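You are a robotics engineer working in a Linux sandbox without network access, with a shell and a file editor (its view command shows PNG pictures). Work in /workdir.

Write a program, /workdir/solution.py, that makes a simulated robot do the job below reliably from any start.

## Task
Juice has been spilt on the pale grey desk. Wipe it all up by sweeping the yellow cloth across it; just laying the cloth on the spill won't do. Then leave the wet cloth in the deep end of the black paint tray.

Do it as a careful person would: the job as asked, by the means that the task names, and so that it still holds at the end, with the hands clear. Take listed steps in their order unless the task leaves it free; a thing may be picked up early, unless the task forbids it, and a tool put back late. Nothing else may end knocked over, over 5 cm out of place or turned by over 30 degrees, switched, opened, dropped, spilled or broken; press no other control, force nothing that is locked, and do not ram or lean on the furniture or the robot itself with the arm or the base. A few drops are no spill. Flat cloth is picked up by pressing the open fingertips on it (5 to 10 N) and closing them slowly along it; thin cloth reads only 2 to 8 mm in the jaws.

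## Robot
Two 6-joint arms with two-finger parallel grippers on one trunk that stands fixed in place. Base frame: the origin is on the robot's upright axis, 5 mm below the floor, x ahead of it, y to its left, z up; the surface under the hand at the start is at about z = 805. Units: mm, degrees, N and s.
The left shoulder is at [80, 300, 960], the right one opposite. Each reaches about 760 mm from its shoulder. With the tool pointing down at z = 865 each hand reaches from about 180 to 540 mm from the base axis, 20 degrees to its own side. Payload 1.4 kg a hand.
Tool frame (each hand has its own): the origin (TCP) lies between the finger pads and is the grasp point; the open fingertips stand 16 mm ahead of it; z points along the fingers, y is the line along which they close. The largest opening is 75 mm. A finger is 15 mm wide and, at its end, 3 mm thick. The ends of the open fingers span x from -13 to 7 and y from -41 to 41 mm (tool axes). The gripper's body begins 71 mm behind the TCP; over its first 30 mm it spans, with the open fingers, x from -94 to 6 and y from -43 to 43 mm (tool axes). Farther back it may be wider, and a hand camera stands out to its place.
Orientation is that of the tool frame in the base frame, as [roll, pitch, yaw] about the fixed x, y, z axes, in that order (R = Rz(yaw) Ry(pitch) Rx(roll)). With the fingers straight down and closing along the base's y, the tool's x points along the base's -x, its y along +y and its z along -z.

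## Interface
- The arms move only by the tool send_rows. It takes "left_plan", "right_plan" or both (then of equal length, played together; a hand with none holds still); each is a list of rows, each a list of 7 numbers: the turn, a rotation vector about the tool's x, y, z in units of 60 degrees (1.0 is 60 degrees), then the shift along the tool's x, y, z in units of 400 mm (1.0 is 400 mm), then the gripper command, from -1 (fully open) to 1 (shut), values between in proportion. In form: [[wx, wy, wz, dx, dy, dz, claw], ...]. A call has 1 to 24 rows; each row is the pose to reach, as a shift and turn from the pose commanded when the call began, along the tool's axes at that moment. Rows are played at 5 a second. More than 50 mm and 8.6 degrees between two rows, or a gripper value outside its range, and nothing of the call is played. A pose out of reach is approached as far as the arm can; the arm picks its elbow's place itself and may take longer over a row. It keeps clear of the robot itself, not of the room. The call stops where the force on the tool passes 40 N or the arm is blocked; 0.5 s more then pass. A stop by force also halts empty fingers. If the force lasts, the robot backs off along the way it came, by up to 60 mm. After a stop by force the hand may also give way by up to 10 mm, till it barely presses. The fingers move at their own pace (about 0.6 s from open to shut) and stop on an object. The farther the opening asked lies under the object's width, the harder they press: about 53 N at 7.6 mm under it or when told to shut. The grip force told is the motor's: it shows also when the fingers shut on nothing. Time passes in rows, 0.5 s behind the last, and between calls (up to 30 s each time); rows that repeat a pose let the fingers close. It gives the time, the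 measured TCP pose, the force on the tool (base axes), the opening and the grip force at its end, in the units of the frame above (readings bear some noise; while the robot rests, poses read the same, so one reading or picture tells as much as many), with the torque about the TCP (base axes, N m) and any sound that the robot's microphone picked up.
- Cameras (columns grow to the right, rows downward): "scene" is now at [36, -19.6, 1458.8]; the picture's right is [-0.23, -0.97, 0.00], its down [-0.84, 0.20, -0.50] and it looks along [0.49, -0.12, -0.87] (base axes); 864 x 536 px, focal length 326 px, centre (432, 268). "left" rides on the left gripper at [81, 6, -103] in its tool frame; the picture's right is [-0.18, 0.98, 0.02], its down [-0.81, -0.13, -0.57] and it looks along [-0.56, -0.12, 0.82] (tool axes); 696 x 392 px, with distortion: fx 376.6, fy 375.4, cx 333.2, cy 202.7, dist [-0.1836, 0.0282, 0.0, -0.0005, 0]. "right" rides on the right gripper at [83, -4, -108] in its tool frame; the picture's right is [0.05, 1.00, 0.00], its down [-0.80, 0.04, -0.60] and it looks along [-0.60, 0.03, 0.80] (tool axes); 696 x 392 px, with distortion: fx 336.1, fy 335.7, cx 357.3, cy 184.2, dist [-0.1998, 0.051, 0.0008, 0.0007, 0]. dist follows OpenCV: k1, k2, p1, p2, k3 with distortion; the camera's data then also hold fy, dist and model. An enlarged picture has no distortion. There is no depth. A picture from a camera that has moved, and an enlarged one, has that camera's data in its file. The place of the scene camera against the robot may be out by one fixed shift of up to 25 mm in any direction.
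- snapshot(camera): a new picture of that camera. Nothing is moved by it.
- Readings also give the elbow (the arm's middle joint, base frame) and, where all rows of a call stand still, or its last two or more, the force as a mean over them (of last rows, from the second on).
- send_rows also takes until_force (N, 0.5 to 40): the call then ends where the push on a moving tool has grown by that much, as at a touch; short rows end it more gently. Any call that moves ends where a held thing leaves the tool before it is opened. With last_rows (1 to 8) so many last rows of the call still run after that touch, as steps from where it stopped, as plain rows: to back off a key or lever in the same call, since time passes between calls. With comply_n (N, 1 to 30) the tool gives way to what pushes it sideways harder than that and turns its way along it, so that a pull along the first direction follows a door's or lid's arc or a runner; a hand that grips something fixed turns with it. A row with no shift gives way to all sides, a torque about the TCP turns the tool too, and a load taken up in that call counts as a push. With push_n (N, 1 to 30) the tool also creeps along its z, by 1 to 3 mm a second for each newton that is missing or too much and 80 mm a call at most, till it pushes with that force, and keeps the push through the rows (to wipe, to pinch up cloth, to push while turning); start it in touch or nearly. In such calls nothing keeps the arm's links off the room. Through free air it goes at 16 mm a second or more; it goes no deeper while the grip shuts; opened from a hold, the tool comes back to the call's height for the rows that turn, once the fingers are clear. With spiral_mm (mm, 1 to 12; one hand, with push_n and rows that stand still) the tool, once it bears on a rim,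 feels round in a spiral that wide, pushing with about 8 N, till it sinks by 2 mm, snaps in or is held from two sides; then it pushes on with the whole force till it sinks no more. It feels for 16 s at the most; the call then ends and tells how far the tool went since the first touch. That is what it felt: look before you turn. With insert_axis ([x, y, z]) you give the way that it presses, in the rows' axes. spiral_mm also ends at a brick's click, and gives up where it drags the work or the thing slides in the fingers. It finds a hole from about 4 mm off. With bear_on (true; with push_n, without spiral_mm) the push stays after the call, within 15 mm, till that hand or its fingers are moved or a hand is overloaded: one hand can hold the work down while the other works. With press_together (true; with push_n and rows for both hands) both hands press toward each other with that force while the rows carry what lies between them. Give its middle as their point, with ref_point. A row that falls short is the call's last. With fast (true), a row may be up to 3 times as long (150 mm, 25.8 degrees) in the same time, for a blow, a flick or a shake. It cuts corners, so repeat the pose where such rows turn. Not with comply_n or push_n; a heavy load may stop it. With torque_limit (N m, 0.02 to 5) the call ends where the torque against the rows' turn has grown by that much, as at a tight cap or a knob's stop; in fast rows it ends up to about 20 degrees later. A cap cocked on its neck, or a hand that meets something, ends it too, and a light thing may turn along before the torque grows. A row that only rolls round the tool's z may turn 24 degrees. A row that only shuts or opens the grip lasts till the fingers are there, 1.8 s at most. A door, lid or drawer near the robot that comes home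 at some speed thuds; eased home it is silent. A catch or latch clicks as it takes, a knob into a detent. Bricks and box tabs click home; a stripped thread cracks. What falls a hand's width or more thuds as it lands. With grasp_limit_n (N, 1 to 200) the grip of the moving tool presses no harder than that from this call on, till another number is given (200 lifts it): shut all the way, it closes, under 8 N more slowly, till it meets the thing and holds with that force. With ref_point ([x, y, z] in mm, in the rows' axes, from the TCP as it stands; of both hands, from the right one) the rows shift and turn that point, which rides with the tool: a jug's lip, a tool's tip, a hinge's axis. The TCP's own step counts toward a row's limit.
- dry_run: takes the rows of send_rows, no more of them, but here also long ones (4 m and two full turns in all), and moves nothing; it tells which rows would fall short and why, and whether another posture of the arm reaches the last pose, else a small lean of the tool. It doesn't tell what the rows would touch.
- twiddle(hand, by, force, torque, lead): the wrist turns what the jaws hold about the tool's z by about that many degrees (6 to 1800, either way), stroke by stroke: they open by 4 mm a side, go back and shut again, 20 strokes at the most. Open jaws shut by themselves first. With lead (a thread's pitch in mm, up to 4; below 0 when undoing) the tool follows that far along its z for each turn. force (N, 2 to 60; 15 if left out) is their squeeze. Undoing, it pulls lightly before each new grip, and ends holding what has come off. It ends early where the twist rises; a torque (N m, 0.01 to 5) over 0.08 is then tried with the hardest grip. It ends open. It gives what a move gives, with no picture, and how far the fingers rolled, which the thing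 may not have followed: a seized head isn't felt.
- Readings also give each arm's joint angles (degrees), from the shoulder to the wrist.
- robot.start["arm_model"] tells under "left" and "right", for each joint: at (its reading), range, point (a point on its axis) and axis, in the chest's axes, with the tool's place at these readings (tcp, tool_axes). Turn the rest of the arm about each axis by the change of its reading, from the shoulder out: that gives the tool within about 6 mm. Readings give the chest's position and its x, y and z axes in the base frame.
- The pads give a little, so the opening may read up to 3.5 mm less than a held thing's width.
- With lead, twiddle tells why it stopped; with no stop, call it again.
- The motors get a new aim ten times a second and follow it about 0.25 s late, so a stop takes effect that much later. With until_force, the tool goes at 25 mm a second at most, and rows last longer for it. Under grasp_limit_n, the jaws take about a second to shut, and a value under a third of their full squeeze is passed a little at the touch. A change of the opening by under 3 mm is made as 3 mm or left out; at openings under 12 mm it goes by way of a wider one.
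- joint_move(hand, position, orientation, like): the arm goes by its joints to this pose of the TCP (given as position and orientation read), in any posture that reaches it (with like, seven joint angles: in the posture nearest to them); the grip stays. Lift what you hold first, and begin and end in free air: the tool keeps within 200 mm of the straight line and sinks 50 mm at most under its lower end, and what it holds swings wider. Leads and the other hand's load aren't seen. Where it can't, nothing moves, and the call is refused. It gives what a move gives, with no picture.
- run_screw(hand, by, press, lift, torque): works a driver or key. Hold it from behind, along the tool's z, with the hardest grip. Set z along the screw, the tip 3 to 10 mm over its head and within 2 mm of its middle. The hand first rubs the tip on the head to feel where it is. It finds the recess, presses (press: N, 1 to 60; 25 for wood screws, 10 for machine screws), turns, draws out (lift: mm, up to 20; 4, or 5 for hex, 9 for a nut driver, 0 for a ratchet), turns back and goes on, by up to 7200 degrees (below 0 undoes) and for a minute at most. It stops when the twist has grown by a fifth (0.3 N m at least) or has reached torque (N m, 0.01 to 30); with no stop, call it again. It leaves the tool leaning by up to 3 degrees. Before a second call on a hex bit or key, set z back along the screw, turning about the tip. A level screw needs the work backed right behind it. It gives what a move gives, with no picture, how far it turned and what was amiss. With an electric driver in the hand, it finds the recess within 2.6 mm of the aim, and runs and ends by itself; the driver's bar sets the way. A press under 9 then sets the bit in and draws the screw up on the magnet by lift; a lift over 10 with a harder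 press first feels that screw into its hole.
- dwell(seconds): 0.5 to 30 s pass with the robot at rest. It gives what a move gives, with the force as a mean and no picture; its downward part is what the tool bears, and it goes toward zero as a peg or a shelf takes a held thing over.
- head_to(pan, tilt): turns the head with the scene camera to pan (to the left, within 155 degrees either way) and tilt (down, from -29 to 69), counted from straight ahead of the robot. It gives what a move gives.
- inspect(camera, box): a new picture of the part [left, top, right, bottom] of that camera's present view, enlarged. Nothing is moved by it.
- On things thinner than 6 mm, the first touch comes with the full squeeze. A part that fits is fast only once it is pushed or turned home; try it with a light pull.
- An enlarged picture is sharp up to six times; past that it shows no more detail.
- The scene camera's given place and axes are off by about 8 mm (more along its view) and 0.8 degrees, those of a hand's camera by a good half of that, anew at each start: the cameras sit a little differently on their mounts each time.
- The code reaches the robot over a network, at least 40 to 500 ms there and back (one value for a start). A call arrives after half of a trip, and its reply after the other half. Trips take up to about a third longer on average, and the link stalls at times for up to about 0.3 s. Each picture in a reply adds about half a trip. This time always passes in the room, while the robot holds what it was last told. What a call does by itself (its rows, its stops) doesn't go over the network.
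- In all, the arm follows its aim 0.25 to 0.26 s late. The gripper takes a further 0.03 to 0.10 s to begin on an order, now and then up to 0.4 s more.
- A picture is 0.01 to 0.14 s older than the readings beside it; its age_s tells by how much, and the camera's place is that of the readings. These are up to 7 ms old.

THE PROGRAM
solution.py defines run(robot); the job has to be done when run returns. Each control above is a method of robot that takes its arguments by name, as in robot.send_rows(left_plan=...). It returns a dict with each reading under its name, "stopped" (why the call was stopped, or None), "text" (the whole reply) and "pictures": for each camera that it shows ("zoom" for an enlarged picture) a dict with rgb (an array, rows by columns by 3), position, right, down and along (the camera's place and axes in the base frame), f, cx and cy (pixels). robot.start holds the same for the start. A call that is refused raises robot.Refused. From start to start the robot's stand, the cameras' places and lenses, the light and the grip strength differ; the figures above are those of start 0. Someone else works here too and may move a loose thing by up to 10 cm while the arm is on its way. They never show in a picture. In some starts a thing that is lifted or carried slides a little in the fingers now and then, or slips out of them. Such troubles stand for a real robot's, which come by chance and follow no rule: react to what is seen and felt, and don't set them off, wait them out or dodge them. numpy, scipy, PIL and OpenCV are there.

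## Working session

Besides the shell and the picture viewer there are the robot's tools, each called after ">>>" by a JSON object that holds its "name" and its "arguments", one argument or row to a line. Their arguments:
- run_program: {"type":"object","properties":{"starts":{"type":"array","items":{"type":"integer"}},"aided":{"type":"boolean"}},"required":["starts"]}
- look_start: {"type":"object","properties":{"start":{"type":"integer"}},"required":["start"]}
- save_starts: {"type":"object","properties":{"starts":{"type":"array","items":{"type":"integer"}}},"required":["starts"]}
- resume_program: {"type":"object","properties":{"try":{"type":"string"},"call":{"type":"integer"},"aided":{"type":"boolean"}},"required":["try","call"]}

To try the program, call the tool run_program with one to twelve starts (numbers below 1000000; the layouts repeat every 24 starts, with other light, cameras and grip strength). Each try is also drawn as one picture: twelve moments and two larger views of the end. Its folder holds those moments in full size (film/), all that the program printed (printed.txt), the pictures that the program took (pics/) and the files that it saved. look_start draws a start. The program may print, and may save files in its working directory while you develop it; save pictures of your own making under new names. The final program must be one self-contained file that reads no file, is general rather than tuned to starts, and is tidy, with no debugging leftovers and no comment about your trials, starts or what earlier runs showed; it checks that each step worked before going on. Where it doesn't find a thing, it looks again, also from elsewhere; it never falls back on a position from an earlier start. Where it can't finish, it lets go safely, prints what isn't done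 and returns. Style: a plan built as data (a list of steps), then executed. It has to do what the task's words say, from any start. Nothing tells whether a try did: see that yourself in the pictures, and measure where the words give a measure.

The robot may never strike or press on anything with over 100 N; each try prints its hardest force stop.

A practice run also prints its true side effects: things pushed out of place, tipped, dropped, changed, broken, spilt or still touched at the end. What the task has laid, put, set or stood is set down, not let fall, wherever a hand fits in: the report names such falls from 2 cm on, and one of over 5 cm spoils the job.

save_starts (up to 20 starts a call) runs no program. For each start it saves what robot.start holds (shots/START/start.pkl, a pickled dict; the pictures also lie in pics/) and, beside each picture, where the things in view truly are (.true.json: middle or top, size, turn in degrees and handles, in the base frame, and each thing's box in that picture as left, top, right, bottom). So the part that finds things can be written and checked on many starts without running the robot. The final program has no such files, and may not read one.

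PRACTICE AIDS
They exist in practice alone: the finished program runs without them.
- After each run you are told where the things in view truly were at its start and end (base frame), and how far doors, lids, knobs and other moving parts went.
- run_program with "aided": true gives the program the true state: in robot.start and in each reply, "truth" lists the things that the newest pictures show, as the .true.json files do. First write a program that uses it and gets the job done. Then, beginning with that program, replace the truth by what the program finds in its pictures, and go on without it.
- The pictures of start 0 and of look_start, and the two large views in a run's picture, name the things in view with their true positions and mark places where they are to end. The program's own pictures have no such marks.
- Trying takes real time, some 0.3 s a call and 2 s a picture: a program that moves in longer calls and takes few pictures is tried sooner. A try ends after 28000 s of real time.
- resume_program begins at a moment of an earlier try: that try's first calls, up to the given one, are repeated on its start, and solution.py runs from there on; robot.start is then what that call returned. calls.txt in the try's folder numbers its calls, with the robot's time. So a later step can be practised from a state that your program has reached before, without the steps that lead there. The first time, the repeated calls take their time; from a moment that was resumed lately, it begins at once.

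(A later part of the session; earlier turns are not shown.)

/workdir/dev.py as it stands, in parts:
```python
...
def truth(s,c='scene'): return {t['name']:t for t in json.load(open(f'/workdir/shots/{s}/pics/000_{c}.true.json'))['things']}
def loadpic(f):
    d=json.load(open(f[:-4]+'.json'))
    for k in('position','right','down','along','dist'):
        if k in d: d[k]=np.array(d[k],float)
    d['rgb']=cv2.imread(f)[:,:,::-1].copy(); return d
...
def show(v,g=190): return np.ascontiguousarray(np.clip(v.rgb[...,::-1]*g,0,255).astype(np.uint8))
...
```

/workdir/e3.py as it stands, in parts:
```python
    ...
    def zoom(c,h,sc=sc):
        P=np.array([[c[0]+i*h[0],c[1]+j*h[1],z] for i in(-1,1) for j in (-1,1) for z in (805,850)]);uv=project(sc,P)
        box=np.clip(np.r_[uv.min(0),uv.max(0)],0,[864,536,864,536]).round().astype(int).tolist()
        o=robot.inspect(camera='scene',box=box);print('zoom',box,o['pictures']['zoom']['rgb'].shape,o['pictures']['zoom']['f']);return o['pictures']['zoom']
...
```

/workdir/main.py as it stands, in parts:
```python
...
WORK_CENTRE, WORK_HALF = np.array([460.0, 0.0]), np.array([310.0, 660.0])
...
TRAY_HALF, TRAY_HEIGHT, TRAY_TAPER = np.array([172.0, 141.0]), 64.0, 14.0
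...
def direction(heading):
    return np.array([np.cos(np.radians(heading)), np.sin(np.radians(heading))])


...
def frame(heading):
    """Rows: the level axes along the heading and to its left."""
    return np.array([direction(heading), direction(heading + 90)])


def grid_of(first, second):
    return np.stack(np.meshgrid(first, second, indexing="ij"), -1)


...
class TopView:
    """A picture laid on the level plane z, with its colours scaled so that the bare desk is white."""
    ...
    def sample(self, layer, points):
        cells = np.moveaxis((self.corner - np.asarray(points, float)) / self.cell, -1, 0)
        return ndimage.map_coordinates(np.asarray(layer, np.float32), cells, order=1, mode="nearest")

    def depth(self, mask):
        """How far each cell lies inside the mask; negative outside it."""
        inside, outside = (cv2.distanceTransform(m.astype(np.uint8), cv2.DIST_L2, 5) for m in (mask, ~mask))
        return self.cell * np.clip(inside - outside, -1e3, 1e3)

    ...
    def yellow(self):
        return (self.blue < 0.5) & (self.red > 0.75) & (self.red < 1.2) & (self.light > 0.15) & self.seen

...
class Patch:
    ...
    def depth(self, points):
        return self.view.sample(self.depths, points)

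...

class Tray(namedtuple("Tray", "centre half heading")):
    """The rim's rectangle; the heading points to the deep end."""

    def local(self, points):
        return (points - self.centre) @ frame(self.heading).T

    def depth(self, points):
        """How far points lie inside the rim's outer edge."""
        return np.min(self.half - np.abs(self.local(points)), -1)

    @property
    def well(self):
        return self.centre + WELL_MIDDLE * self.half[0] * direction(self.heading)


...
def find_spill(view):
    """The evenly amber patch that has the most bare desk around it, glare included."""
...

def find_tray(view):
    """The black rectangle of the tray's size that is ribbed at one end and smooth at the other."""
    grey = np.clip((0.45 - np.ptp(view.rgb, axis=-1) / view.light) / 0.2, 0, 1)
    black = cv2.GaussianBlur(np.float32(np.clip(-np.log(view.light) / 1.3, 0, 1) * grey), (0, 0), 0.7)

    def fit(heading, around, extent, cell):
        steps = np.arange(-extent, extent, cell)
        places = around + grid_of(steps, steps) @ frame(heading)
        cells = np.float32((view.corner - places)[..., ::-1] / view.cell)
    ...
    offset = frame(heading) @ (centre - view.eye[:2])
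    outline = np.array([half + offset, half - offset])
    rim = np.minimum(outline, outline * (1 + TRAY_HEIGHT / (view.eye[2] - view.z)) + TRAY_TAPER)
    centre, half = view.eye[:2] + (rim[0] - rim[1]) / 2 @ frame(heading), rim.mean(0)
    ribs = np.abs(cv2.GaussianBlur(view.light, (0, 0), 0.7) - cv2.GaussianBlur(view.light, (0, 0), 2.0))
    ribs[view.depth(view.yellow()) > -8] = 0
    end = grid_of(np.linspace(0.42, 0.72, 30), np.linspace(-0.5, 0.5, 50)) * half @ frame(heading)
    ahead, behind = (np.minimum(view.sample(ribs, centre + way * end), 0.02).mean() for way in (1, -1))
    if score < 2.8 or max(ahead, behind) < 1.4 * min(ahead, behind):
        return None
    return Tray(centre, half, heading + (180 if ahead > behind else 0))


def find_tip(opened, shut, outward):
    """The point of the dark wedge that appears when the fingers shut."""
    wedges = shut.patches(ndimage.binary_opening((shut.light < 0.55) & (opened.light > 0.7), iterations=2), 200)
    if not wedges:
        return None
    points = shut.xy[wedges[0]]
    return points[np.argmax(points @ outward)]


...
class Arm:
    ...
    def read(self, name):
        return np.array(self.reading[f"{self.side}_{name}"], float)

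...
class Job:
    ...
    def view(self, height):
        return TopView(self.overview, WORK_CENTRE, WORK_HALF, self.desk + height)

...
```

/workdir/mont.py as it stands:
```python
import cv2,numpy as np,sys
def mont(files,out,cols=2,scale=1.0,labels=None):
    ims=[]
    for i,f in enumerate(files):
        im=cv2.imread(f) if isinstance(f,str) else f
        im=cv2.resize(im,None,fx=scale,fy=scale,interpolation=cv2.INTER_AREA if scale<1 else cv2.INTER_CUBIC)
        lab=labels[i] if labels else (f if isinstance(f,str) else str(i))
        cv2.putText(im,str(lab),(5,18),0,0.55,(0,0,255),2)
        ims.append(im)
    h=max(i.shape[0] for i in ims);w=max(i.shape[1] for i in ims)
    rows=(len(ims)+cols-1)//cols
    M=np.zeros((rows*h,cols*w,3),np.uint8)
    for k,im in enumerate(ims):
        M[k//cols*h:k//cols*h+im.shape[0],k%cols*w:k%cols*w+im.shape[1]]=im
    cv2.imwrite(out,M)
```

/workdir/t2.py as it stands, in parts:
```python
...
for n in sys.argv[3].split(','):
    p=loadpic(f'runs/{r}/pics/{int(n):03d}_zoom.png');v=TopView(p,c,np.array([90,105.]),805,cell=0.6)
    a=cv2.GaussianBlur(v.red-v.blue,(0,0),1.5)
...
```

>>> {"name": "run_program", "arguments": {
  "starts": [0,17,12,21]
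}}

```text
start 0: the program ran to its end; ended at 145 s after 80 calls; force stops 0; side effects: none; picture: runs/008_start0/film.png
truly, at the start (base frame, mm): yellow cleaning cloth middle [368.0, 292.0, 819.0], its own corners [[443.0, 232.0, 809.0], [422.0, 304.0, 809.0], [273.0, 350.0, 806.0], [396.0, 337.0, 829.0]], 42% lying open; paint tray middle [482.0, -188.0, 837.0], turned -84.0 degrees; drinking glass middle [539.0, 361.0, 850.0], turned 70.0 degrees; crumpled sandwich wrapper middle [636.0, 139.0, 827.0]; green flask middle [700.0, 283.0, 918.0], turned 80.0 degrees; lime middle [689.0, 420.0, 825.0], turned 98.0 degrees; filler jar middle [591.0, 562.0, 899.0], turned 126.0 degrees; flask stopper middle [700.0, 283.0, 1036.0], turned 80.0 degrees; crumpled snack packet middle [633.0, 10.0, 833.0]; green lunch bag middle [755.0, -136.0, 895.0]; black tool pouch middle [78.0, -532.0, 819.0]; tape measure middle [790.0, 405.0, 823.0], turned 68.0 degrees
truly, at the end (base frame, mm): yellow cleaning cloth middle [473.0, -80.0, 829.0], its own corners [[537.0, -27.0, 814.0], [463.0, -61.0, 811.0], [363.0, -89.0, 820.0], [466.0, -50.0, 836.0]], 35% lying open; paint tray middle [482.0, -188.0, 837.0], turned -84.0 degrees; black tool pouch middle [78.0, -532.0, 819.0]; drinking glass middle [539.0, 361.0, 850.0], turned 70.0 degrees; filler jar middle [591.0, 562.0, 899.0], turned 126.0 degrees; glove box middle [243.0, -829.0, 760.0], turned 169.0 degrees
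Done: no juice is seen on the desk, and the cloth lies in the tray's deep end.

start 17: the program ran to its end; ended at 155 s after 75 calls; force stops 0; side effects: none; picture: runs/008_start17/film.png
truly, at the start (base frame, mm): yellow cleaning cloth middle [437.0, 344.0, 814.0], its own corners [[493.0, 247.0, 800.0], [457.0, 396.0, 800.0], [384.0, 329.0, 801.0], [469.0, 405.0, 816.0]], 36% lying open; paint tray middle [468.0, -174.0, 830.0], turned -86.0 degrees; drinking glass middle [644.0, 348.0, 842.0], turned 115.0 degrees; crumpled sandwich wrapper middle [630.0, 149.0, 820.0]; lime middle [690.0, 428.0, 817.0], turned 96.0 degrees; filler jar middle [596.0, 572.0, 891.0], turned 124.0 degrees; green flask middle [730.0, 278.0, 910.0], turned 126.0 degrees; filler jar lid middle [596.0, 572.0, 974.0], turned 124.0 degrees; flask stopper middle [730.0, 278.0, 1028.0], turned 126.0 degrees; crumpled snack packet middle [624.0, 20.0, 825.0]; green lunch bag middle [742.0, -129.0, 888.0]; black tool pouch middle [55.0, -507.0, 811.0]
truly, at the end (base frame, mm): yellow cleaning cloth middle [450.0, -96.0, 819.0], its own corners [[554.0, -60.0, 804.0], [385.0, -76.0, 803.0], [433.0, -87.0, 810.0], [417.0, -60.0, 836.0]], 36% lying open; paint tray middle [468.0, -174.0, 830.0], turned -86.0 degrees; black tool pouch middle [55.0, -507.0, 811.0]; filler jar middle [596.0, 572.0, 891.0], turned 124.0 degrees; glove box middle [243.0, -763.0, 752.0], turned 88.0 degrees; drinking glass middle [644.0, 348.0, 842.0], turned 115.0 degrees
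Done: no juice is seen on the desk, and the cloth lies in the tray's deep end.

start 12: the program ran to its end; ended at 209 s after 124 calls; force stops 0; side effects: none; picture: runs/008_start12/film.png
truly, at the start (base frame, mm): yellow cleaning cloth middle [465.0, 244.0, 821.0], its own corners [[560.0, 198.0, 818.0], [483.0, 242.0, 807.0], [363.0, 291.0, 813.0], [493.0, 297.0, 823.0]], 35% lying open; paint tray middle [487.0, -199.0, 839.0], turned -86.0 degrees; drinking glass middle [587.0, 288.0, 850.0], turned 126.0 degrees; crumpled sandwich wrapper middle [650.0, 124.0, 827.0]; filler jar middle [618.0, 547.0, 899.0], turned 124.0 degrees; lime middle [712.0, 402.0, 825.0], turned 96.0 degrees; filler jar lid middle [618.0, 547.0, 982.0], turned 124.0 degrees; green flask middle [756.0, 233.0, 918.0], turned 146.0 degrees; crumpled snack packet middle [644.0, -5.0, 833.0]; green lunch bag middle [761.0, -155.0, 896.0]; flask stopper middle [756.0, 233.0, 1036.0], turned 146.0 degrees; black tool pouch middle [73.0, -530.0, 819.0]
truly, at the end (base frame, mm): yellow cleaning cloth middle [507.0, -108.0, 828.0], its own corners [[598.0, -77.0, 812.0], [536.0, -68.0, 816.0], [445.0, -75.0, 815.0], [498.0, -72.0, 847.0]], 29% lying open; paint tray middle [487.0, -199.0, 839.0], turned -86.0 degrees; black tool pouch middle [73.0, -530.0, 819.0]; filler jar lid middle [618.0, 547.0, 982.0], turned 124.0 degrees; glove box middle [241.0, -836.0, 845.0], turned -117.0 degrees; filler jar middle [618.0, 547.0, 899.0], turned 124.0 degrees; drinking glass middle [587.0, 288.0, 850.0], turned 126.0 degrees
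Setback in 'see that the cloth lies well': the tray is not seen.
Done: no juice is seen on the desk, and the cloth lies in the tray's deep end.

start 21: the program ran to its end; ended at 145 s after 77 calls; force stops 0; side effects: none; picture: runs/008_start21/film.png
truly, at the start (base frame, mm): yellow cleaning cloth middle [449.0, 228.0, 819.0], its own corners [[493.0, 164.0, 803.0], [441.0, 229.0, 802.0], [348.0, 297.0, 811.0], [490.0, 276.0, 821.0]], 39% lying open; paint tray middle [447.0, -381.0, 832.0], turned -129.0 degrees; drinking glass middle [577.0, 189.0, 845.0], turned 120.0 degrees; crumpled snack packet middle [587.0, -118.0, 828.0]; filler jar middle [666.0, 429.0, 894.0], turned 113.0 degrees; filler jar lid middle [666.0, 429.0, 977.0], turned 113.0 degrees; green lunch bag middle [728.0, -334.0, 891.0]; lime middle [731.0, 269.0, 820.0], turned 85.0 degrees; crumpled sandwich wrapper middle [618.0, 7.0, 822.0]; masking tape roll middle [732.0, 539.0, 823.0], turned 83.0 degrees; tape measure middle [819.0, 239.0, 841.0], turned 142.0 degrees; green flask middle [794.0, 125.0, 913.0], turned 55.0 degrees; crumpled tissue middle [823.0, -222.0, 816.0]; plastic cup middle [729.0, 11.0, 846.0], turned 136.0 degrees
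truly, at the end (base frame, mm): yellow cleaning cloth middle [525.0, -299.0, 822.0], its own corners [[616.0, -347.0, 807.0], [520.0, -287.0, 814.0], [463.0, -230.0, 809.0], [533.0, -261.0, 834.0]], 28% lying open; paint tray middle [447.0, -381.0, 832.0], turned -129.0 degrees; filler jar middle [666.0, 429.0, 894.0], turned 113.0 degrees; black tool pouch middle [-72.0, -526.0, 814.0]; tall water bottle middle [507.0, -869.0, 894.0], turned 168.0 degrees
Done: no juice is seen on the desk, and the cloth lies in the tray's deep end.
```

```bash
cd /workdir; cut -c1-220 runs/008_start12/log.txt | sed 's/\.0\b//g;s/, /,/g' | tail -n +14 | head -90; grep -h "close-up\|well check" runs/008_*/log.txt | tr '\n' ';'
```

```text
t=26.5 left 10  goal [290,480,1035,38,10] at [288,480,1036] w 0 F [-2,-4,-2] tw 0.6  
grip left [460,251,825,-27,14] cloth [459,252] offset [-28,11] desk 805
t=29.8 left 10  goal [460,251,965,-27,14] at [457,252,969] w 75 F [-6,1,-3] tw 0.5  
t=31.6 left 3  goal [460,251,890,-27,14] at [461,251,899] w 75 F [1,-0,2] tw 0.6  
t=33.2 left 5  goal [460,251,825,-27,14] at [463,251,834] w 75 F [0,-0,2] tw 0.7  
t=35.1 left 6 push goal [460,251,825,-27,14] at [464,250,826] w 75 F [-1,0,7] tw 1  
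t=36.9 left 6 push goal [460,251,825,-27,14] at [464,251,826] w 75 F [-0,0,9] tw 1.1  
t=40.1 left 8 push goal [460,251,825,-27,14] at [470,249,825] w 14.5 F [-2,1,9] tw 2.7  
t=41.2 left 2 push goal [460,251,825,-27,14] at [469,248,825] w 14.5 F [-2,-0,9] tw 2.7  
t=42.4 left 3  goal [460,251,898,-27,14] at [458,250,869] w 14.3 F [-5,0,-3] tw 0.7  
t=43.5 left 2  goal [458,250,901,-27,14] at [458,250,896] w 14.3 F [-2,1,-3] tw 0.8  
== wipe up the juice
sweep -112 18 spill [510,122]
t=47.4 left 13  goal [398,163,890,-112,14] at [400,167,891] w 13.4 F [4,-1,-0] tw 3.1  
t=48.9 left 4  goal [398,163,815,-112,14] at [400,167,828] w 13.4 F [1,0,6] tw 3  
t=54.3 left 24 push goal [482,157,815,-112,14] at [511,139,826] w 13.3 F [7,-4,6] tw 7.7  
t=59.9 left 24 push goal [451,139,815,-112,14] at [486,132,825] w 13.3 F [-2,2,7] tw 8.5  
t=64.3 left 19 push goal [432,122,815,-112,14] at [476,109,825] w 13.1 F [8,-2,8] tw 10  
t=69.8 left 24 push goal [474,105,815,-112,14] at [508,87,826] w 13.1 F [8,-3,8] tw 8.6  
t=75.2 left 24 push goal [570,122,815,-112,14] at [560,119,826] w 12.9 F [-11,2,7] tw 2  
t=80.1 left 21 push goal [445,200,815,-112,14] at [485,185,825] w 12.9 F [7,-4,7] tw 9.5  
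t=81.6 left 3  goal [445,200,887,-112,14] at [450,196,868] w 12.9 F [-6,1,-2] tw 1  
t=82.6 left 2  goal [450,196,901,-112,14] at [451,196,895] w 12.9 F [0,-1,-2] tw 0.9  
t=85 left 9  goal [454,323,890,-54,14] at [451,324,889] w 12.9 F [-1,0,-1] tw 2.9  
close-up 0 0
close-up 0 0
== get the cloth ready for the tray
t=93.4 left 13  goal [454,71,890,27,14] at [446,75,893] w 12.6 F [-9,7,-3] tw 2.9  
t=94.8 left 4  goal [454,71,827,27,14] at [449,73,836] w 12.6 F [-1,1,2] tw 2.4  
t=96.7 left 4  goal [454,71,827,27,14] at [450,74,832] w 60.4 F [-3,2,0] tw 0.5  
t=98.7 left 6  goal [454,71,967,27,14] at [450,74,972] w 60.4 F [2,-2,0] tw 0.5  
t=101.4 left 10  goal [290,480,1035,38,10] at [286,483,1029] w 60.4 F [-0,-1,-1] tw 0.4  
grip right [453,71,825,24,20] cloth [450,71] offset [-27,7] desk 804.7
t=106.6 right 19  goal [453,71,965,24,20] at [452,68,972] w 75 F [-9,-9,-5] tw 0.5  
t=108.1 right 3  goal [453,71,890,24,20] at [453,70,897] w 75 F [-6,-6,-1] tw 0.4  
t=109.7 right 5  goal [453,71,825,24,20] at [453,71,835] w 75 F [-7,-7,1] tw 0.4  
t=111.6 right 6 push goal [453,71,825,24,20] at [455,72,822] w 75 F [-0,-1,4] tw 0.9  
t=113.5 right 6 push goal [453,71,825,24,20] at [455,72,822] w 75 F [5,6,8] tw 0.9  
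t=117.5 right 8 push goal [453,71,825,24,20] at [458,73,821] w 12.6 F [-2,-1,9] tw 2  
t=118.5 right 2 push goal [453,71,825,24,20] at [458,73,821] w 12.6 F [-0,0,10] tw 2  
t=119.9 right 4  goal [453,71,901,24,20] at [453,68,859] w 12.4 F [8,8,1] tw 1.1  
t=121.8 right 2  goal [453,68,901,24,20] at [453,67,892] w 12.4 F [7,6,-1] tw 1.8  
== lay the cloth in the deep end
t=123.3 right 4  goal [453,68,976,24,20] at [454,66,973] w 12.4 F [8,9,4] tw 2.1  
t=125.1 right 6  goal [508,-107,965,8,8] at [508,-104,974] w 12.2 F [1,1,1] tw 2.2  
bed [508,-107,965,8,8] well [504,-108] Tray(centre=array([ 539.00366363,-222.86125513]),half=array([174.        ,141.83063415]),heading=94)
t=127.8 right 7  goal [508,-107,832,8,8] at [510,-102,848] w 12.2 F [-0,-1,2] tw 2.4  
t=134.3 right 4  goal [508,-107,832,8,8] at [508,-103,846] w 60.4 F [2,1,-0] tw 0.5  
== take the hands away
t=136.2 right 6  goal [508,-107,958,8,8] at [508,-105,960] w 60.4 F [11,5,3] tw 0.8  
t=139.6 right 14  goal [280,-530,1040,-46,10] at [279,-526,1044] w 60.4 F [-4,5,-5] tw 0.3  
== see that the cloth lies well
== get the cloth ready for the tray
grip right [509,-113,825,23,14] cloth [508,-110] offset [-27,7] desk 804.7
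t=159.1 right 15  goal [509,-113,965,23,14] at [508,-113,974] w 75 F [-10,-4,-4] tw 0.6  
t=162.4 right 3  goal [509,-113,890,23,14] at [509,-111,896] w 75 F [6,2,1] tw 0.5  
t=164.2 right 6 push goal [509,-113,890,23,14] at [510,-111,880] w 75 F [2,0,2] tw 0.5  
t=166 right 6 push goal [509,-113,890,23,14] at [510,-110,864] w 75 F [-2,-0,1] tw 0.9  
t=167.9 right 6 push goal [509,-113,890,23,14] at [511,-111,846] w 75 F [4,2,2] tw 1.1  
t=169.9 right 6 push goal [509,-113,890,23,14] at [511,-110,827] w 75 F [0,1,2] tw 1.1  
t=171.7 right 6 push goal [509,-113,890,23,14] at [512,-111,825] w 75 F [6,3,7] tw 1.2  
t=176 right 8 push goal [509,-113,890,23,14] at [517,-108,824] w 12.1 F [-4,-2,9] tw 2.7  
t=177 right 2 push goal [509,-113,890,23,14] at [517,-108,824] w 12.1 F [-1,-1,10] tw 2.7  
t=178.9 right 6  goal [509,-113,1039,23,14] at [508,-112,936] w 12.1 F [1,-0,-1] tw 1.3  
t=180.9 right 2  goal [508,-112,976,23,14] at [509,-112,970] w 12.1 F [11,5,3] tw 1.3  
== lay the cloth in the deep end
t=182.2 right 3  goal [504,-107,965,4,8] at [505,-107,974] w 11.9 F [-1,-1,-2] tw 1.9  
bed [504,-107,965,4,8] well [505,-104] Tray(centre=array([ 539.21168595,-218.29869549]),half=array([174.        ,141.03399093]),heading=94)
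t=185 right 7  goal [504,-107,832,4,8] at [508,-105,847] w 11.9 F [3,1,2] tw 2.3  
t=196.2 right 4  goal [504,-107,832,4,8] at [506,-105,843] w 60.4 F [-3,-1,0] tw 0.8  
== take the hands away
t=198 right 6  goal [504,-107,961,4,8] at [505,-106,962] w 60.4 F [2,1,-1] tw 0.8  
t=201.3 right 13  goal [280,-530,1040,-46,10] at [280,-529,1043] w 60.4 F [-3,4,-4] tw 0.4  
== see that the cloth lies well
well check 0 0 [102,-2] [174,141]
== see that the desk is still dry
close-up 0 0
close-up 0 0
close-up 0 0;close-up 0 0;well check 0.0 0.0 [113.0, 4.0] [172.0, 142.0];close-up 0 0;close-up 0 0;close-up 0 0;close-up 0 0;well check 0.0 0.0 [102.0, -2.0] [174.0, 141.0];close-up 0 0;close-up 0 0;close-up 0 0;close-up 0 0;well check 0.0 0.011263073209975865 [88.0, 6.0] [168.0, 142.0];close-up 0 0;close-up 0 0;close-up 0 0;close-up 0 0;well check 0.0 0.0 [112.0, -2.0] [180.0, 142.0];close-up 0 0;close-up 0 0;
```

View /workdir/runs/008_start12/film.png

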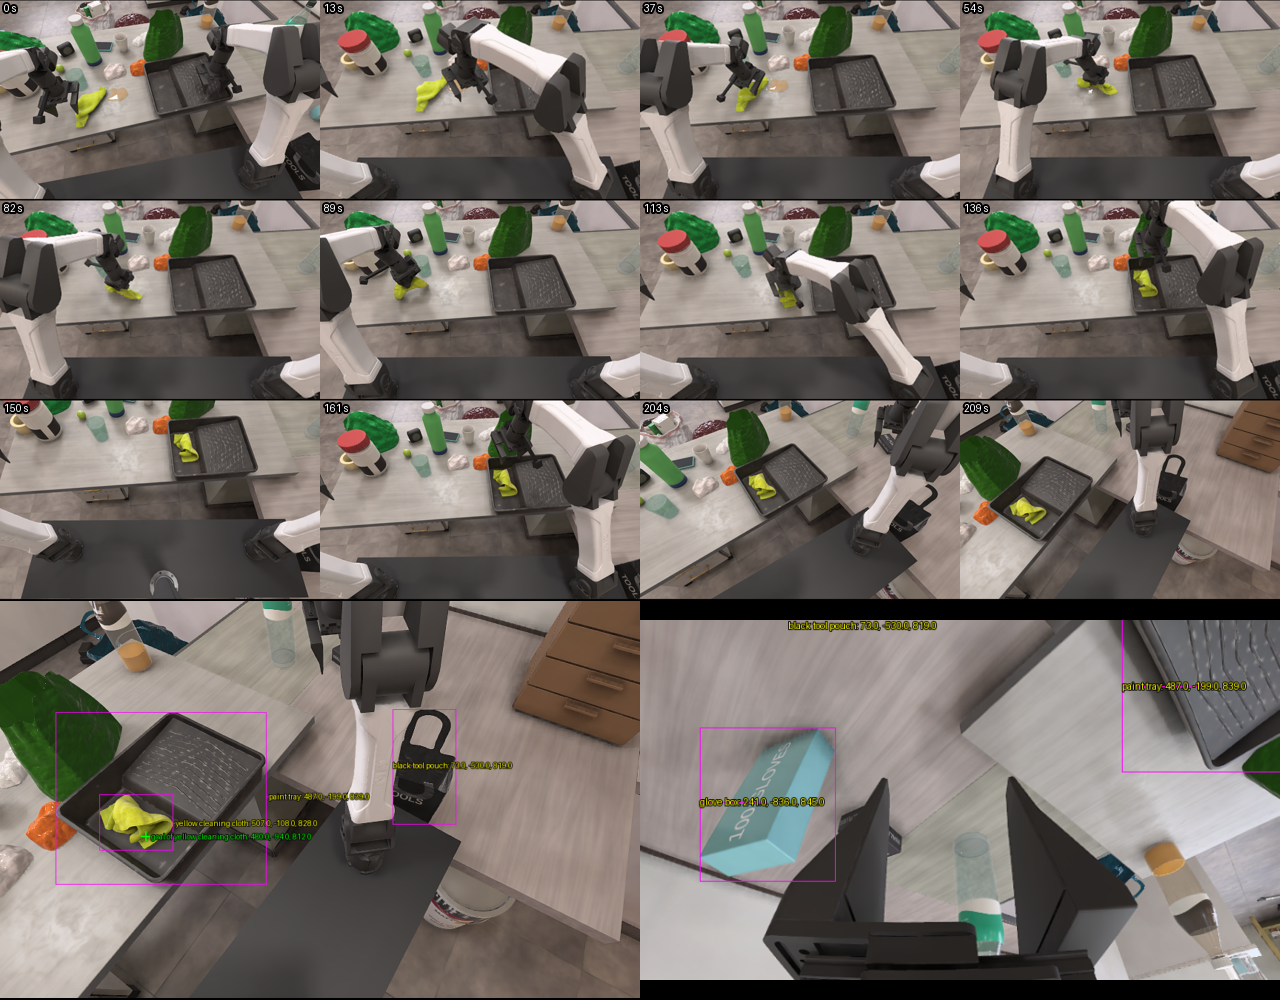

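```bash
cd /workdir && cat > rev.py <<'E'
"""review: per run, first spill view, last two close-ups (with tint map) and last well overlay"""
from dev import *
from main import *
import sys
ims=[];lab=[]
for r in sorted(glob.glob(f'runs/{sys.argv[1]}_start*'),key=lambda r:int(r.split('start')[1])):
    Z=sorted(glob.glob(r+'/pics/*zoom.png'))
    v0=TopView(loadpic(Z[0]),WORK_CENTRE,WORK_HALF,805);sp=find_spill(v0)
    row=[]
    for f in (Z[-2],Z[-1]):
        v=TopView(loadpic(f),sp.centre,np.array([110,110.]),805,cell=1.0);im=show(v)
        im[np.abs(sp.depth(v.xy))<0.4]=(255,0,0);row.append(im)
    a=cv2.GaussianBlur(v.red-v.blue,(0,0),1.0)
    row.append(cv2.applyColorMap(np.clip(a/0.2*200+40,0,255).astype(np.uint8),cv2.COLORMAP_JET))
    v=TopView(loadpic(Z[-3]),sp.centre+[10,-150],np.array([220,260.]),830,cell=2.0);im=show(v)
    w=TopView(loadpic(Z[0]),sp.centre+[10,-150],np.array([220,260.]),830,cell=2.0)
    e=cv2.Canny(show(w),40,90)>0;im[e]=(im[e]*0.5+np.array([0,0,127])).astype(np.uint8)
    row.append(im)
    ims.append(np.hstack(row));lab.append(r.split('start')[1])
mont(ims,'view/a.png',2,float(sys.argv[2]) if len(sys.argv)>2 else 1,lab)
E
python rev.py 008; python -c "
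from mont import *;import glob
F=[sorted(glob.glob(f'runs/008_start{s}/dbg*well.png'))[-1] for s in (0,12,17,21)]
mont([cv2.imread(f)[:,250:] for f in F],'view/b.png',4,1.0,[0,12,17,21])
from dev import *
print([ (s,truth(s)['paint tray']) for s in (12,)])"
```

```text
[(12, {'name': 'paint tray', 'centre': [487.0, -199.0, 839.0], 'size': [338.0, 298.0, 68.0], 'yaw': -86.0, 'tilt': 0, 'foot_top_z': [805.0, 873.0], 'box': [386, 139, 629, 319]})]
```

View /workdir/view/a.png

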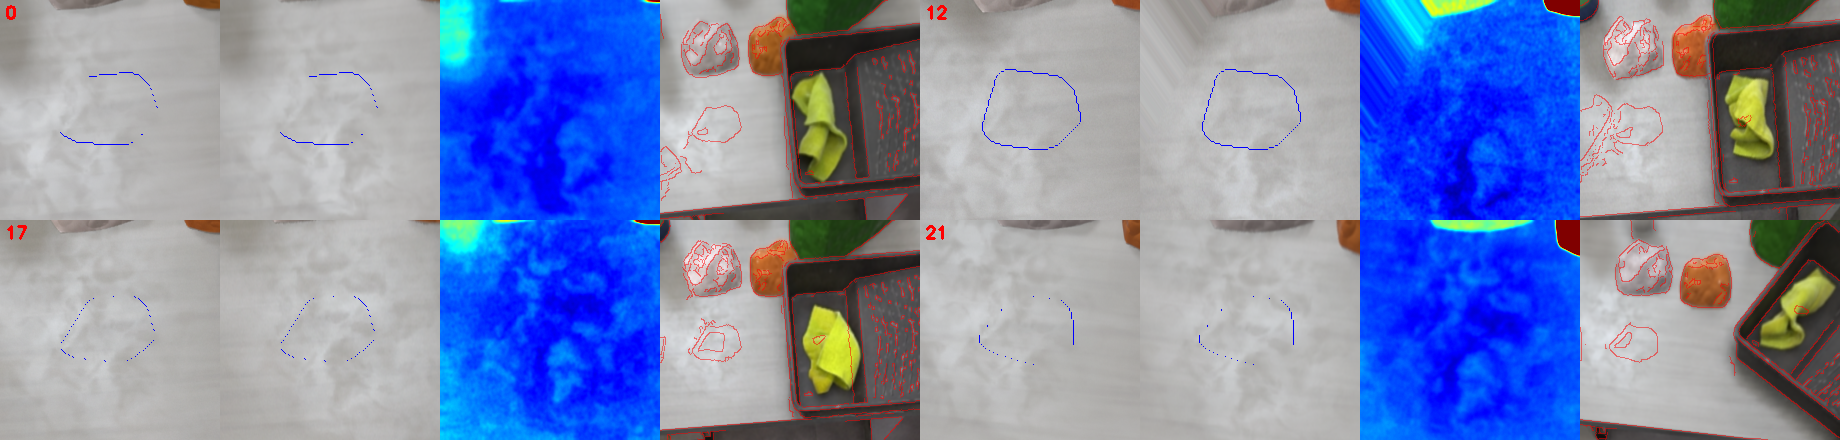

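View /workdir/view/b.png

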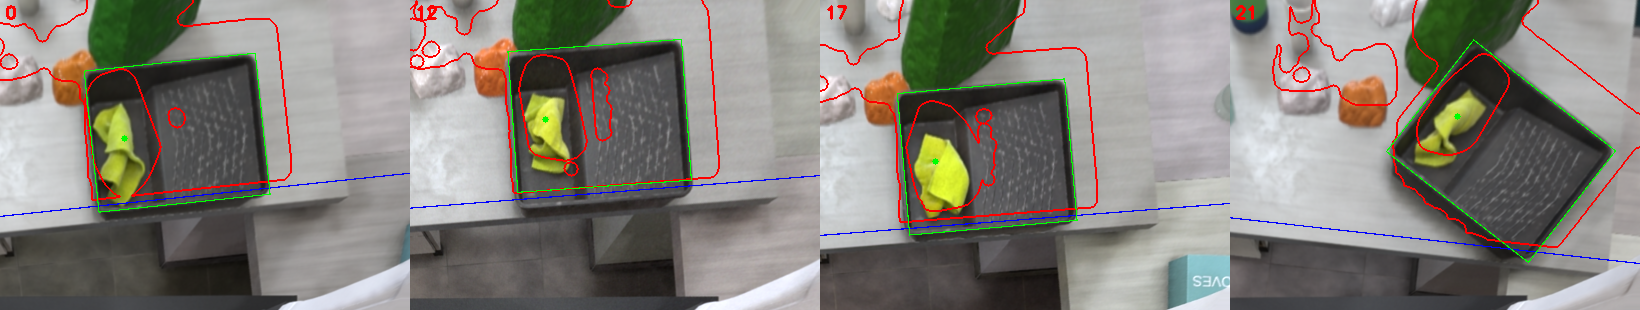

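```bash
cd /workdir && cat > t3.py <<'E'
from dev import *
import sys
src=open('main.py').read().replace("    if score < ","    INFO[:]=[round(score,2),round(float(ahead)*1e3,1),round(float(behind)*1e3,1)]\n    if score < ")
INFO=[]
exec(src)
for r in sys.argv[1:]:
  for d in sorted(glob.glob(f'runs/{r}')):
    out=[]
    for f in sorted(glob.glob(d+'/pics/*zoom.png')):
        p=loadpic(f)
        if p['f']>700: continue
        t=find_tray(TopView(p,WORK_CENTRE,WORK_HALF,869))
        out.append(f"{f[-12:-9]}:{INFO[0]},{max(INFO[1:])/max(min(INFO[1:]),.01):.1f}"+(f"({t.well[0]:.0f},{t.well[1]:.0f})" if t else " NONE"))
    print(d,' '.join(out))
E
python t3.py '008_*' 007_start17
```

```text
runs/008_start0 008:4.02,4.0(493,-89) 022:4.02,4.0(493,-89) 024:4.02,4.1(493,-89) 035:4.03,4.1(493,-89) 059:4.02,4.2(493,-89) 067:4.02,4.0(493,-89) 069:2.52,1.6 NONE 084:2.92,6.9(524,-421) 087:3.86,4.0(493,-89) 089:2.93,6.9(526,-422) 097:3.61,4.1(493,-89)
runs/008_start12 008:3.7,2.4(533,-115) 022:3.72,2.4(533,-115) 024:3.71,2.2(533,-115) 036:3.7,2.3(533,-115) 061:3.69,2.4(533,-115) 069:3.72,2.4(533,-115) 071:2.52,1.4 NONE 086:2.92,7.2(527,-116) 093:3.42,1.2 NONE 094:3.42,1.2 NONE 097:3.43,1.2 NONE 100:3.08,1.0 NONE 103:3.44,1.2 NONE 106:3.45,1.2 NONE 109:3.43,1.2 NONE 110:3.43,1.2 NONE 113:3.57,3.4(532,-111) 117:3.09,1.0 NONE 132:2.89,12.4(531,-116) 138:3.38,1.2 NONE 139:3.41,1.1 NONE 142:3.58,5.1(532,-111)
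runs/008_start17 008:3.95,3.5(445,-69) 022:3.96,3.6(445,-69) 024:3.96,3.5(445,-69) 035:3.98,3.5(445,-69) 058:3.96,3.6(443,-69) 066:3.96,3.5(445,-69) 069:2.33,3.1 NONE 083:2.69,1.1 NONE 090:3.62,17.5(445,-69)
runs/008_start21 008:3.91,3.4(529,-292) 021:3.92,3.3(531,-290) 024:3.89,3.4(529,-292) 035:3.93,3.4(531,-290) 059:3.9,3.5(529,-292) 067:3.91,3.5(529,-292) 069:2.93,1.2 NONE 082:2.98,1.6(410,-301) 084:3.29,5.1(530,-288) 087:2.96,1.6(410,-301) 093:3.64,6.7(531,-290)
runs/007_start17 008:3.95,3.5(445,-69) 022:3.96,3.6(445,-69) 024:3.96,3.5(445,-69) 034:3.95,3.5(443,-69) 041:3.97,3.7(443,-69) 060:3.95,3.7(443,-69) 064:3.59,1.4(442,-69) 075:3.63,3.9(439,-53) 078:3.02,2.2(438,-54) 091:3.92,3.4(441,-51) 093:3.92,3.3(441,-51) 096:3.91,2.9(444,-49) 099:3.85,3.5(439,-53) 102:3.95,3.5(440,-51) 105:3.94,3.3(440,-51) 108:3.93,3.5(441,-51) 109:3.93,3.4(441,-51) 112:3.91,2.9(444,-49) 115:3.86,3.4(439,-53) 118:3.95,3.6(440,-51) 121:3.92,3.2(440,-51) 124:3.94,3.4(441,-51) 125:3.93,3.5(441,-51) 128:3.89,2.7(446,-48) 131:3.84,3.3(439,-53) 134:3.95,3.3(440,-51) 137:3.93,3.3(440,-51) 140:3.9,3.4(441,-51) 141:3.91,3.4(441,-51) 144:3.9,3.0(444,-49) 147:3.84,3.3(439,-53) 150:3.94,3.4(440,-51) 153:3.92,3.3(440,-51)
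```

```bash
cd /workdir && cat > ed.py <<'E'
class Ed:
    def __init__(s,f): s.f=f; s.s=open(f).read()
    def rep(s,old,new):
        assert s.s.count(old)==1,(s.s.count(old),old)
        s.s=s.s.replace(old,new)
    def between(s,a,b,new):
        i=s.s.index(a);j=s.s.index(b,i);s.s=s.s[:i]+new+s.s[j:]
    def save(s): open(s.f,'w').write(s.s)
E
python - <<'E'
from ed import Ed
e=Ed('main.py')
e.between("def find_tray","def find_tip",'''def fit_black_rectangle(view, headings, around, radius, sizes, cell):
    """The score, heading, centre and half sizes of the rectangle that is blackest inside and sharpest at its sides."""
    grey = np.clip((0.45 - np.ptp(view.rgb, axis=-1) / view.light) / 0.2, 0, 1)
    black = cv2.GaussianBlur(np.float32(np.clip(-np.log(view.light) / 1.3, 0, 1) * grey), (0, 0), 0.7)
    steps, fits = np.arange(-radius - 200, radius + 200, cell), []
    for heading in headings:
        places = around + grid_of(steps, steps) @ frame(heading)
        cells = np.float32((view.corner - places)[..., ::-1] / view.cell)
        turned = cv2.remap(black, cells, None, cv2.INTER_LINEAR, borderMode=cv2.BORDER_REPLICATE)
        score = 4 * cv2.blur(np.minimum(turned, 0.5), tuple(int(1.8 * h / cell) | 1 for h in TRAY_HALF[::-1]))
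        options = []
        for axis in (0, 1):
            length, gap = int(1.6 * TRAY_HALF[1 - axis] / cell) | 1, round(4 / cell)
            lines = cv2.blur(turned, (length, 1) if axis == 0 else (1, length))
            drop = np.roll(lines, gap, axis) - np.roll(lines, -gap, axis)
            halves = np.arange(round(sizes[0][axis] / cell), round(sizes[1][axis] / cell) + 1)
            sides = np.array([np.roll(drop, -k, axis) - np.roll(drop, k, axis) for k in halves])
            score += sides.max(0)
            options.append((halves * cell, sides))
        score[np.any(np.abs(places - WORK_CENTRE) > WORK_HALF - 110, -1)] = 0
        score[np.linalg.norm(places - around, axis=-1) > radius] = 0
        i, j = np.unravel_index(score.argmax(), score.shape)
        half = np.array([halves[sides[:, i, j].argmax()] for halves, sides in options])
        fits.append(Fit(float(score[i, j]), heading, places[i, j], half))
    return max(fits)


def tray_from(view, fit, heading):
    """On the sides that face the camera the black outline is the tray's foot, not its rim."""
    offset = frame(heading) @ (fit.centre - view.eye[:2])
    outline = np.array([fit.half + offset, fit.half - offset])
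    rim = np.minimum(outline, outline * (1 + TRAY_HEIGHT / (view.eye[2] - view.z)) + TRAY_TAPER)
    return Tray(view.eye[:2] + (rim[0] - rim[1]) / 2 @ frame(heading), rim.mean(0), heading, fit)


def find_tray(view):
    """The black rectangle of the tray's size that is ribbed at one end and smooth at the other."""
    sizes = (0.91 * TRAY_HALF, 1.14 * TRAY_HALF)
    fit = fit_black_rectangle(view, range(0, 180, 4), WORK_CENTRE, 580, sizes, 5.0)
    fit = fit_black_rectangle(view, fit.heading + np.arange(-3, 4), fit.centre, 30, sizes, 2.0)
    tray = tray_from(view, fit, fit.heading)
    ribs = ndimage.white_tophat(cv2.GaussianBlur(view.light, (0, 0), 0.7), size=5)
    ribs[view.depth(view.yellow()) > -12] = 0
    end = grid_of(np.linspace(0.42, 0.7, 30), np.linspace(-0.45, 0.45, 50)) * tray.half @ frame(tray.heading)
    ahead, behind = (np.percentile(view.sample(ribs, tray.centre + way * end), 80) for way in (1, -1))
    if fit.score < 3.0 or max(ahead, behind) < 1.4 * min(ahead, behind):
        return None
    return tray_from(view, fit, fit.heading + (180 if ahead > behind else 0))


def follow_tray(view, tray):
    """Where a tray that was seen before is now; a part of it may be hidden."""
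    seen = tray.outline
    sizes = (seen.half - 2, seen.half + 2)
    stayed = fit_black_rectangle(view, [tray.heading], seen.centre, 5, sizes, 2.0)
    moved = fit_black_rectangle(view, tray.heading + np.arange(-32, 33, 4), seen.centre, 130, sizes, 4.0)
    moved = fit_black_rectangle(view, moved.heading + np.arange(-3, 4), moved.centre, 15, sizes, 2.0)
    if moved.score > max(stayed.score + 0.3, 2.2):
        return tray_from(view, moved, moved.heading)
    return tray if stayed.score > 2.0 else None


''')
e.rep('''class Tray(namedtuple("Tray", "centre half heading")):
    """The rim's rectangle; the heading points to the deep end."""''','''Fit = namedtuple("Fit", "score heading centre half")


class Tray(namedtuple("Tray", "centre half heading outline")):
    """The rim's rectangle, with the heading toward the deep end, and the outline that it was seen by."""''')
e.save()
E
cat > t3.py <<'E'
from dev import *
import sys,time
src=open('main.py').read().replace("    if fit.score < ","    INFO[:]=[round(fit.score,2),round(float(ahead)*1e3,1),round(float(behind)*1e3,1)]\n    if fit.score < ").replace("    if moved.score >","    INFO[:]=[round(stayed.score,2),round(moved.score,2)]\n    if moved.score >")
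INFO=[]
exec(src)
rng=np.random.default_rng(0)
for r in sys.argv[1:]:
  for d in sorted(glob.glob(f'runs/{r}')):
    out=[];t0=None
    for f in sorted(glob.glob(d+'/pics/*zoom.png')):
        p=loadpic(f)
        if p['f']>700: continue
        v=TopView(p,WORK_CENTRE,WORK_HALF,869)
        if t0 is None: t0=find_tray(v);out.append(str(INFO)+str(t0.half.round()));continue
        t=follow_tray(v,t0);i=list(INFO)
        if i[0]>3.3 and t is t0: continue
        sh=direction(rng.uniform(0,360))*rng.uniform(30,100);tp=t0._replace(centre=t0.centre+sh,outline=t0.outline._replace(centre=t0.outline.centre+sh))
        t2=follow_tray(v,tp)
        out.append(f"{f[-12:-9]}:{i}{'' if t is t0 else 'NONE' if t is None else 'MOVED'+str((t.well-t0.well).round())}"+(f"{INFO[0]}{(t2.well-t0.well).round()}" if t2 else " none"))
    print(d,' '.join(out))
E
python t3.py '008_*' 007_start17; cat > t4.py <<'E'
exec(open('t3.py').read().split('rng=')[0])
for s in D:
    t=find_tray(TopView(loadpic(sorted(glob.glob(f'runs/006_start{s}/pics/*scene.png'))[-1]),WORK_CENTRE,WORK_HALF,869));print(s,INFO,t.heading,t.half.round()*2,truth(s)['paint tray']['size'],end='; ')
E
python t4.py
```

```text
runs/008_start0 [4.02, 3.2, 40.1][170. 142.] 069:[2.08, 2.38]MOVED[-56.   1.]1.91[-59.  -1.] 084:[2.87, 2.88]2.38[  15. -121.] 089:[2.88, 2.88]1.97[  15. -121.]
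runs/008_start12 [3.7, 6.3, 43.2][174. 142.] 071:[1.96, 2.33]MOVED[-98.  -5.]1.75[-140.    1.] 086:[2.87, 2.92]1.88[-5. -1.] 100:[2.74, 2.75]2.17[ 2. -4.] 103:[3.29, 3.44]1.68[-8. -0.] 117:[3.08, 3.08]1.97[-1. -1.] 132:[2.88, 2.88]1.54[-2.  0.]
runs/008_start17 [3.95, 4.7, 38.0][166. 140.] 069:[1.82, 2.22]MOVED[-106.   -7.]0.97[-104.   -7.] 083:[2.65, 2.65]2.19[-3.  2.]
runs/008_start21 [3.91, 3.2, 47.0][176. 142.] 069:[2.78, 2.78]1.79[-7.  6.] 082:[2.61, 2.65]1.6[3. 6.] 084:[3.29, 3.29]1.54[1. 4.] 087:[2.6, 2.64]1.6[3. 6.]
runs/007_start17 [3.95, 4.7, 38.0][166. 140.] 075:[2.13, 3.63]MOVED[-4. 17.]1.79[-4. 18.] 078:[1.81, 3.04]MOVED[-8. 17.]1.86[-8. 17.] 091:[2.58, 3.95]MOVED[-4. 19.]1.92[-4. 18.] 093:[2.57, 3.95]MOVED[-4. 19.]2.74[-5. 19.] 096:[2.58, 3.89]MOVED[ 0. 22.]1.76[-1. 20.] 099:[2.64, 3.85]MOVED[-6. 17.]1.87[-7. 17.] 102:[2.55, 3.94]MOVED[-7. 19.]1.82[-5. 17.] 105:[2.63, 3.96]MOVED[-5. 19.]1.91[-4. 18.] 108:[2.59, 3.98]MOVED[-4. 19.]1.85[-5. 19.] 109:[2.58, 3.97]MOVED[-4. 19.]1.65[-5. 18.] 112:[2.58, 3.9]MOVED[-1. 19.]2.28[-0. 22.] 115:[2.66, 3.85]MOVED[-6. 17.]1.9[-7. 17.] 118:[2.55, 3.94]MOVED[-7. 19.]2.04[-7. 18.] 121:[2.65, 3.93]MOVED[-3. 19.]2.18[-5. 19.] 124:[2.58, 3.96]MOVED[-4. 19.]2.66[-4. 18.] 125:[2.58, 3.96]MOVED[-4. 19.]2.62[-4. 18.] 128:[2.57, 3.88]MOVED[-1. 19.]2.11[ 0. 22.] 131:[2.65, 3.84]MOVED[-6. 17.]1.97[-6. 17.] 134:[2.54, 3.93]MOVED[-7. 19.]1.59[-7. 19.] 137:[2.63, 3.95]MOVED[-5. 19.]2.47[-4. 19.] 140:[2.57, 3.94]MOVED[-4. 19.]1.65[-4. 19.] 141:[2.57, 3.94]MOVED[-4. 19.]2.03[-4. 19.] 144:[2.57, 3.89]MOVED[ 0. 22.]1.87[-1. 19.] 147:[2.66, 3.83]MOVED[-6. 17.]1.67[-6. 17.] 150:[2.57, 3.93]MOVED[-7. 19.]1.7[-5. 19.] 153:[2.62, 3.94]MOVED[-5. 19.]2.09[-4. 18.]
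0 [3.93, 3.4, 37.4] 96 [340. 284.] [347.0, 286.0, 65.0]; 2 [3.76, 5.5, 42.5] 90 [320. 250.] [334.0, 260.0, 64.0]; 3 [3.81, 4.4, 34.5] 96 [332. 308.] [328.0, 301.0, 70.0]; 6 [3.76, 5.2, 42.3] 84 [338. 292.] [337.0, 285.0, 61.0]; 7 [3.97, 4.2, 39.1] 87 [348. 278.] [354.0, 275.0, 62.0]; 9 [3.85, 5.3, 40.4] 87 [352. 296.] [363.0, 302.0, 62.0]; 12 [3.68, 7.0, 44.6] 94 [348. 284.] [338.0, 298.0, 68.0]; 13 [3.69, 3.7, 44.8] 87 [348. 286.] [343.0, 283.0, 61.0]; 16 [3.93, 5.9, 41.1] 88 [316. 256.] [325.0, 263.0, 63.0]; 17 [3.96, 4.6, 37.0] 94 [332. 280.] [342.0, 286.0, 66.0]; 19 [4.04, 3.1, 36.8] 88 [332. 282.] [332.0, 282.0, 64.0]; 21 [3.91, 3.3, 48.1] 52 [352. 284.] [356.0, 286.0, 65.0]; 
```

```bash
cd /workdir && python -c "
from dev import *
from main import *
F=['008_start0/pics/084','008_start12/pics/086','008_start17/pics/083','008_start21/pics/082','008_start0/pics/069','008_start12/pics/071']
mont([show(TopView(loadpic(f'runs/{f}_zoom.png'),WORK_CENTRE,WORK_HALF,869))[:,200:] for f in F],'view/a.png',3,1,F)"
```

```text
(no output)
```

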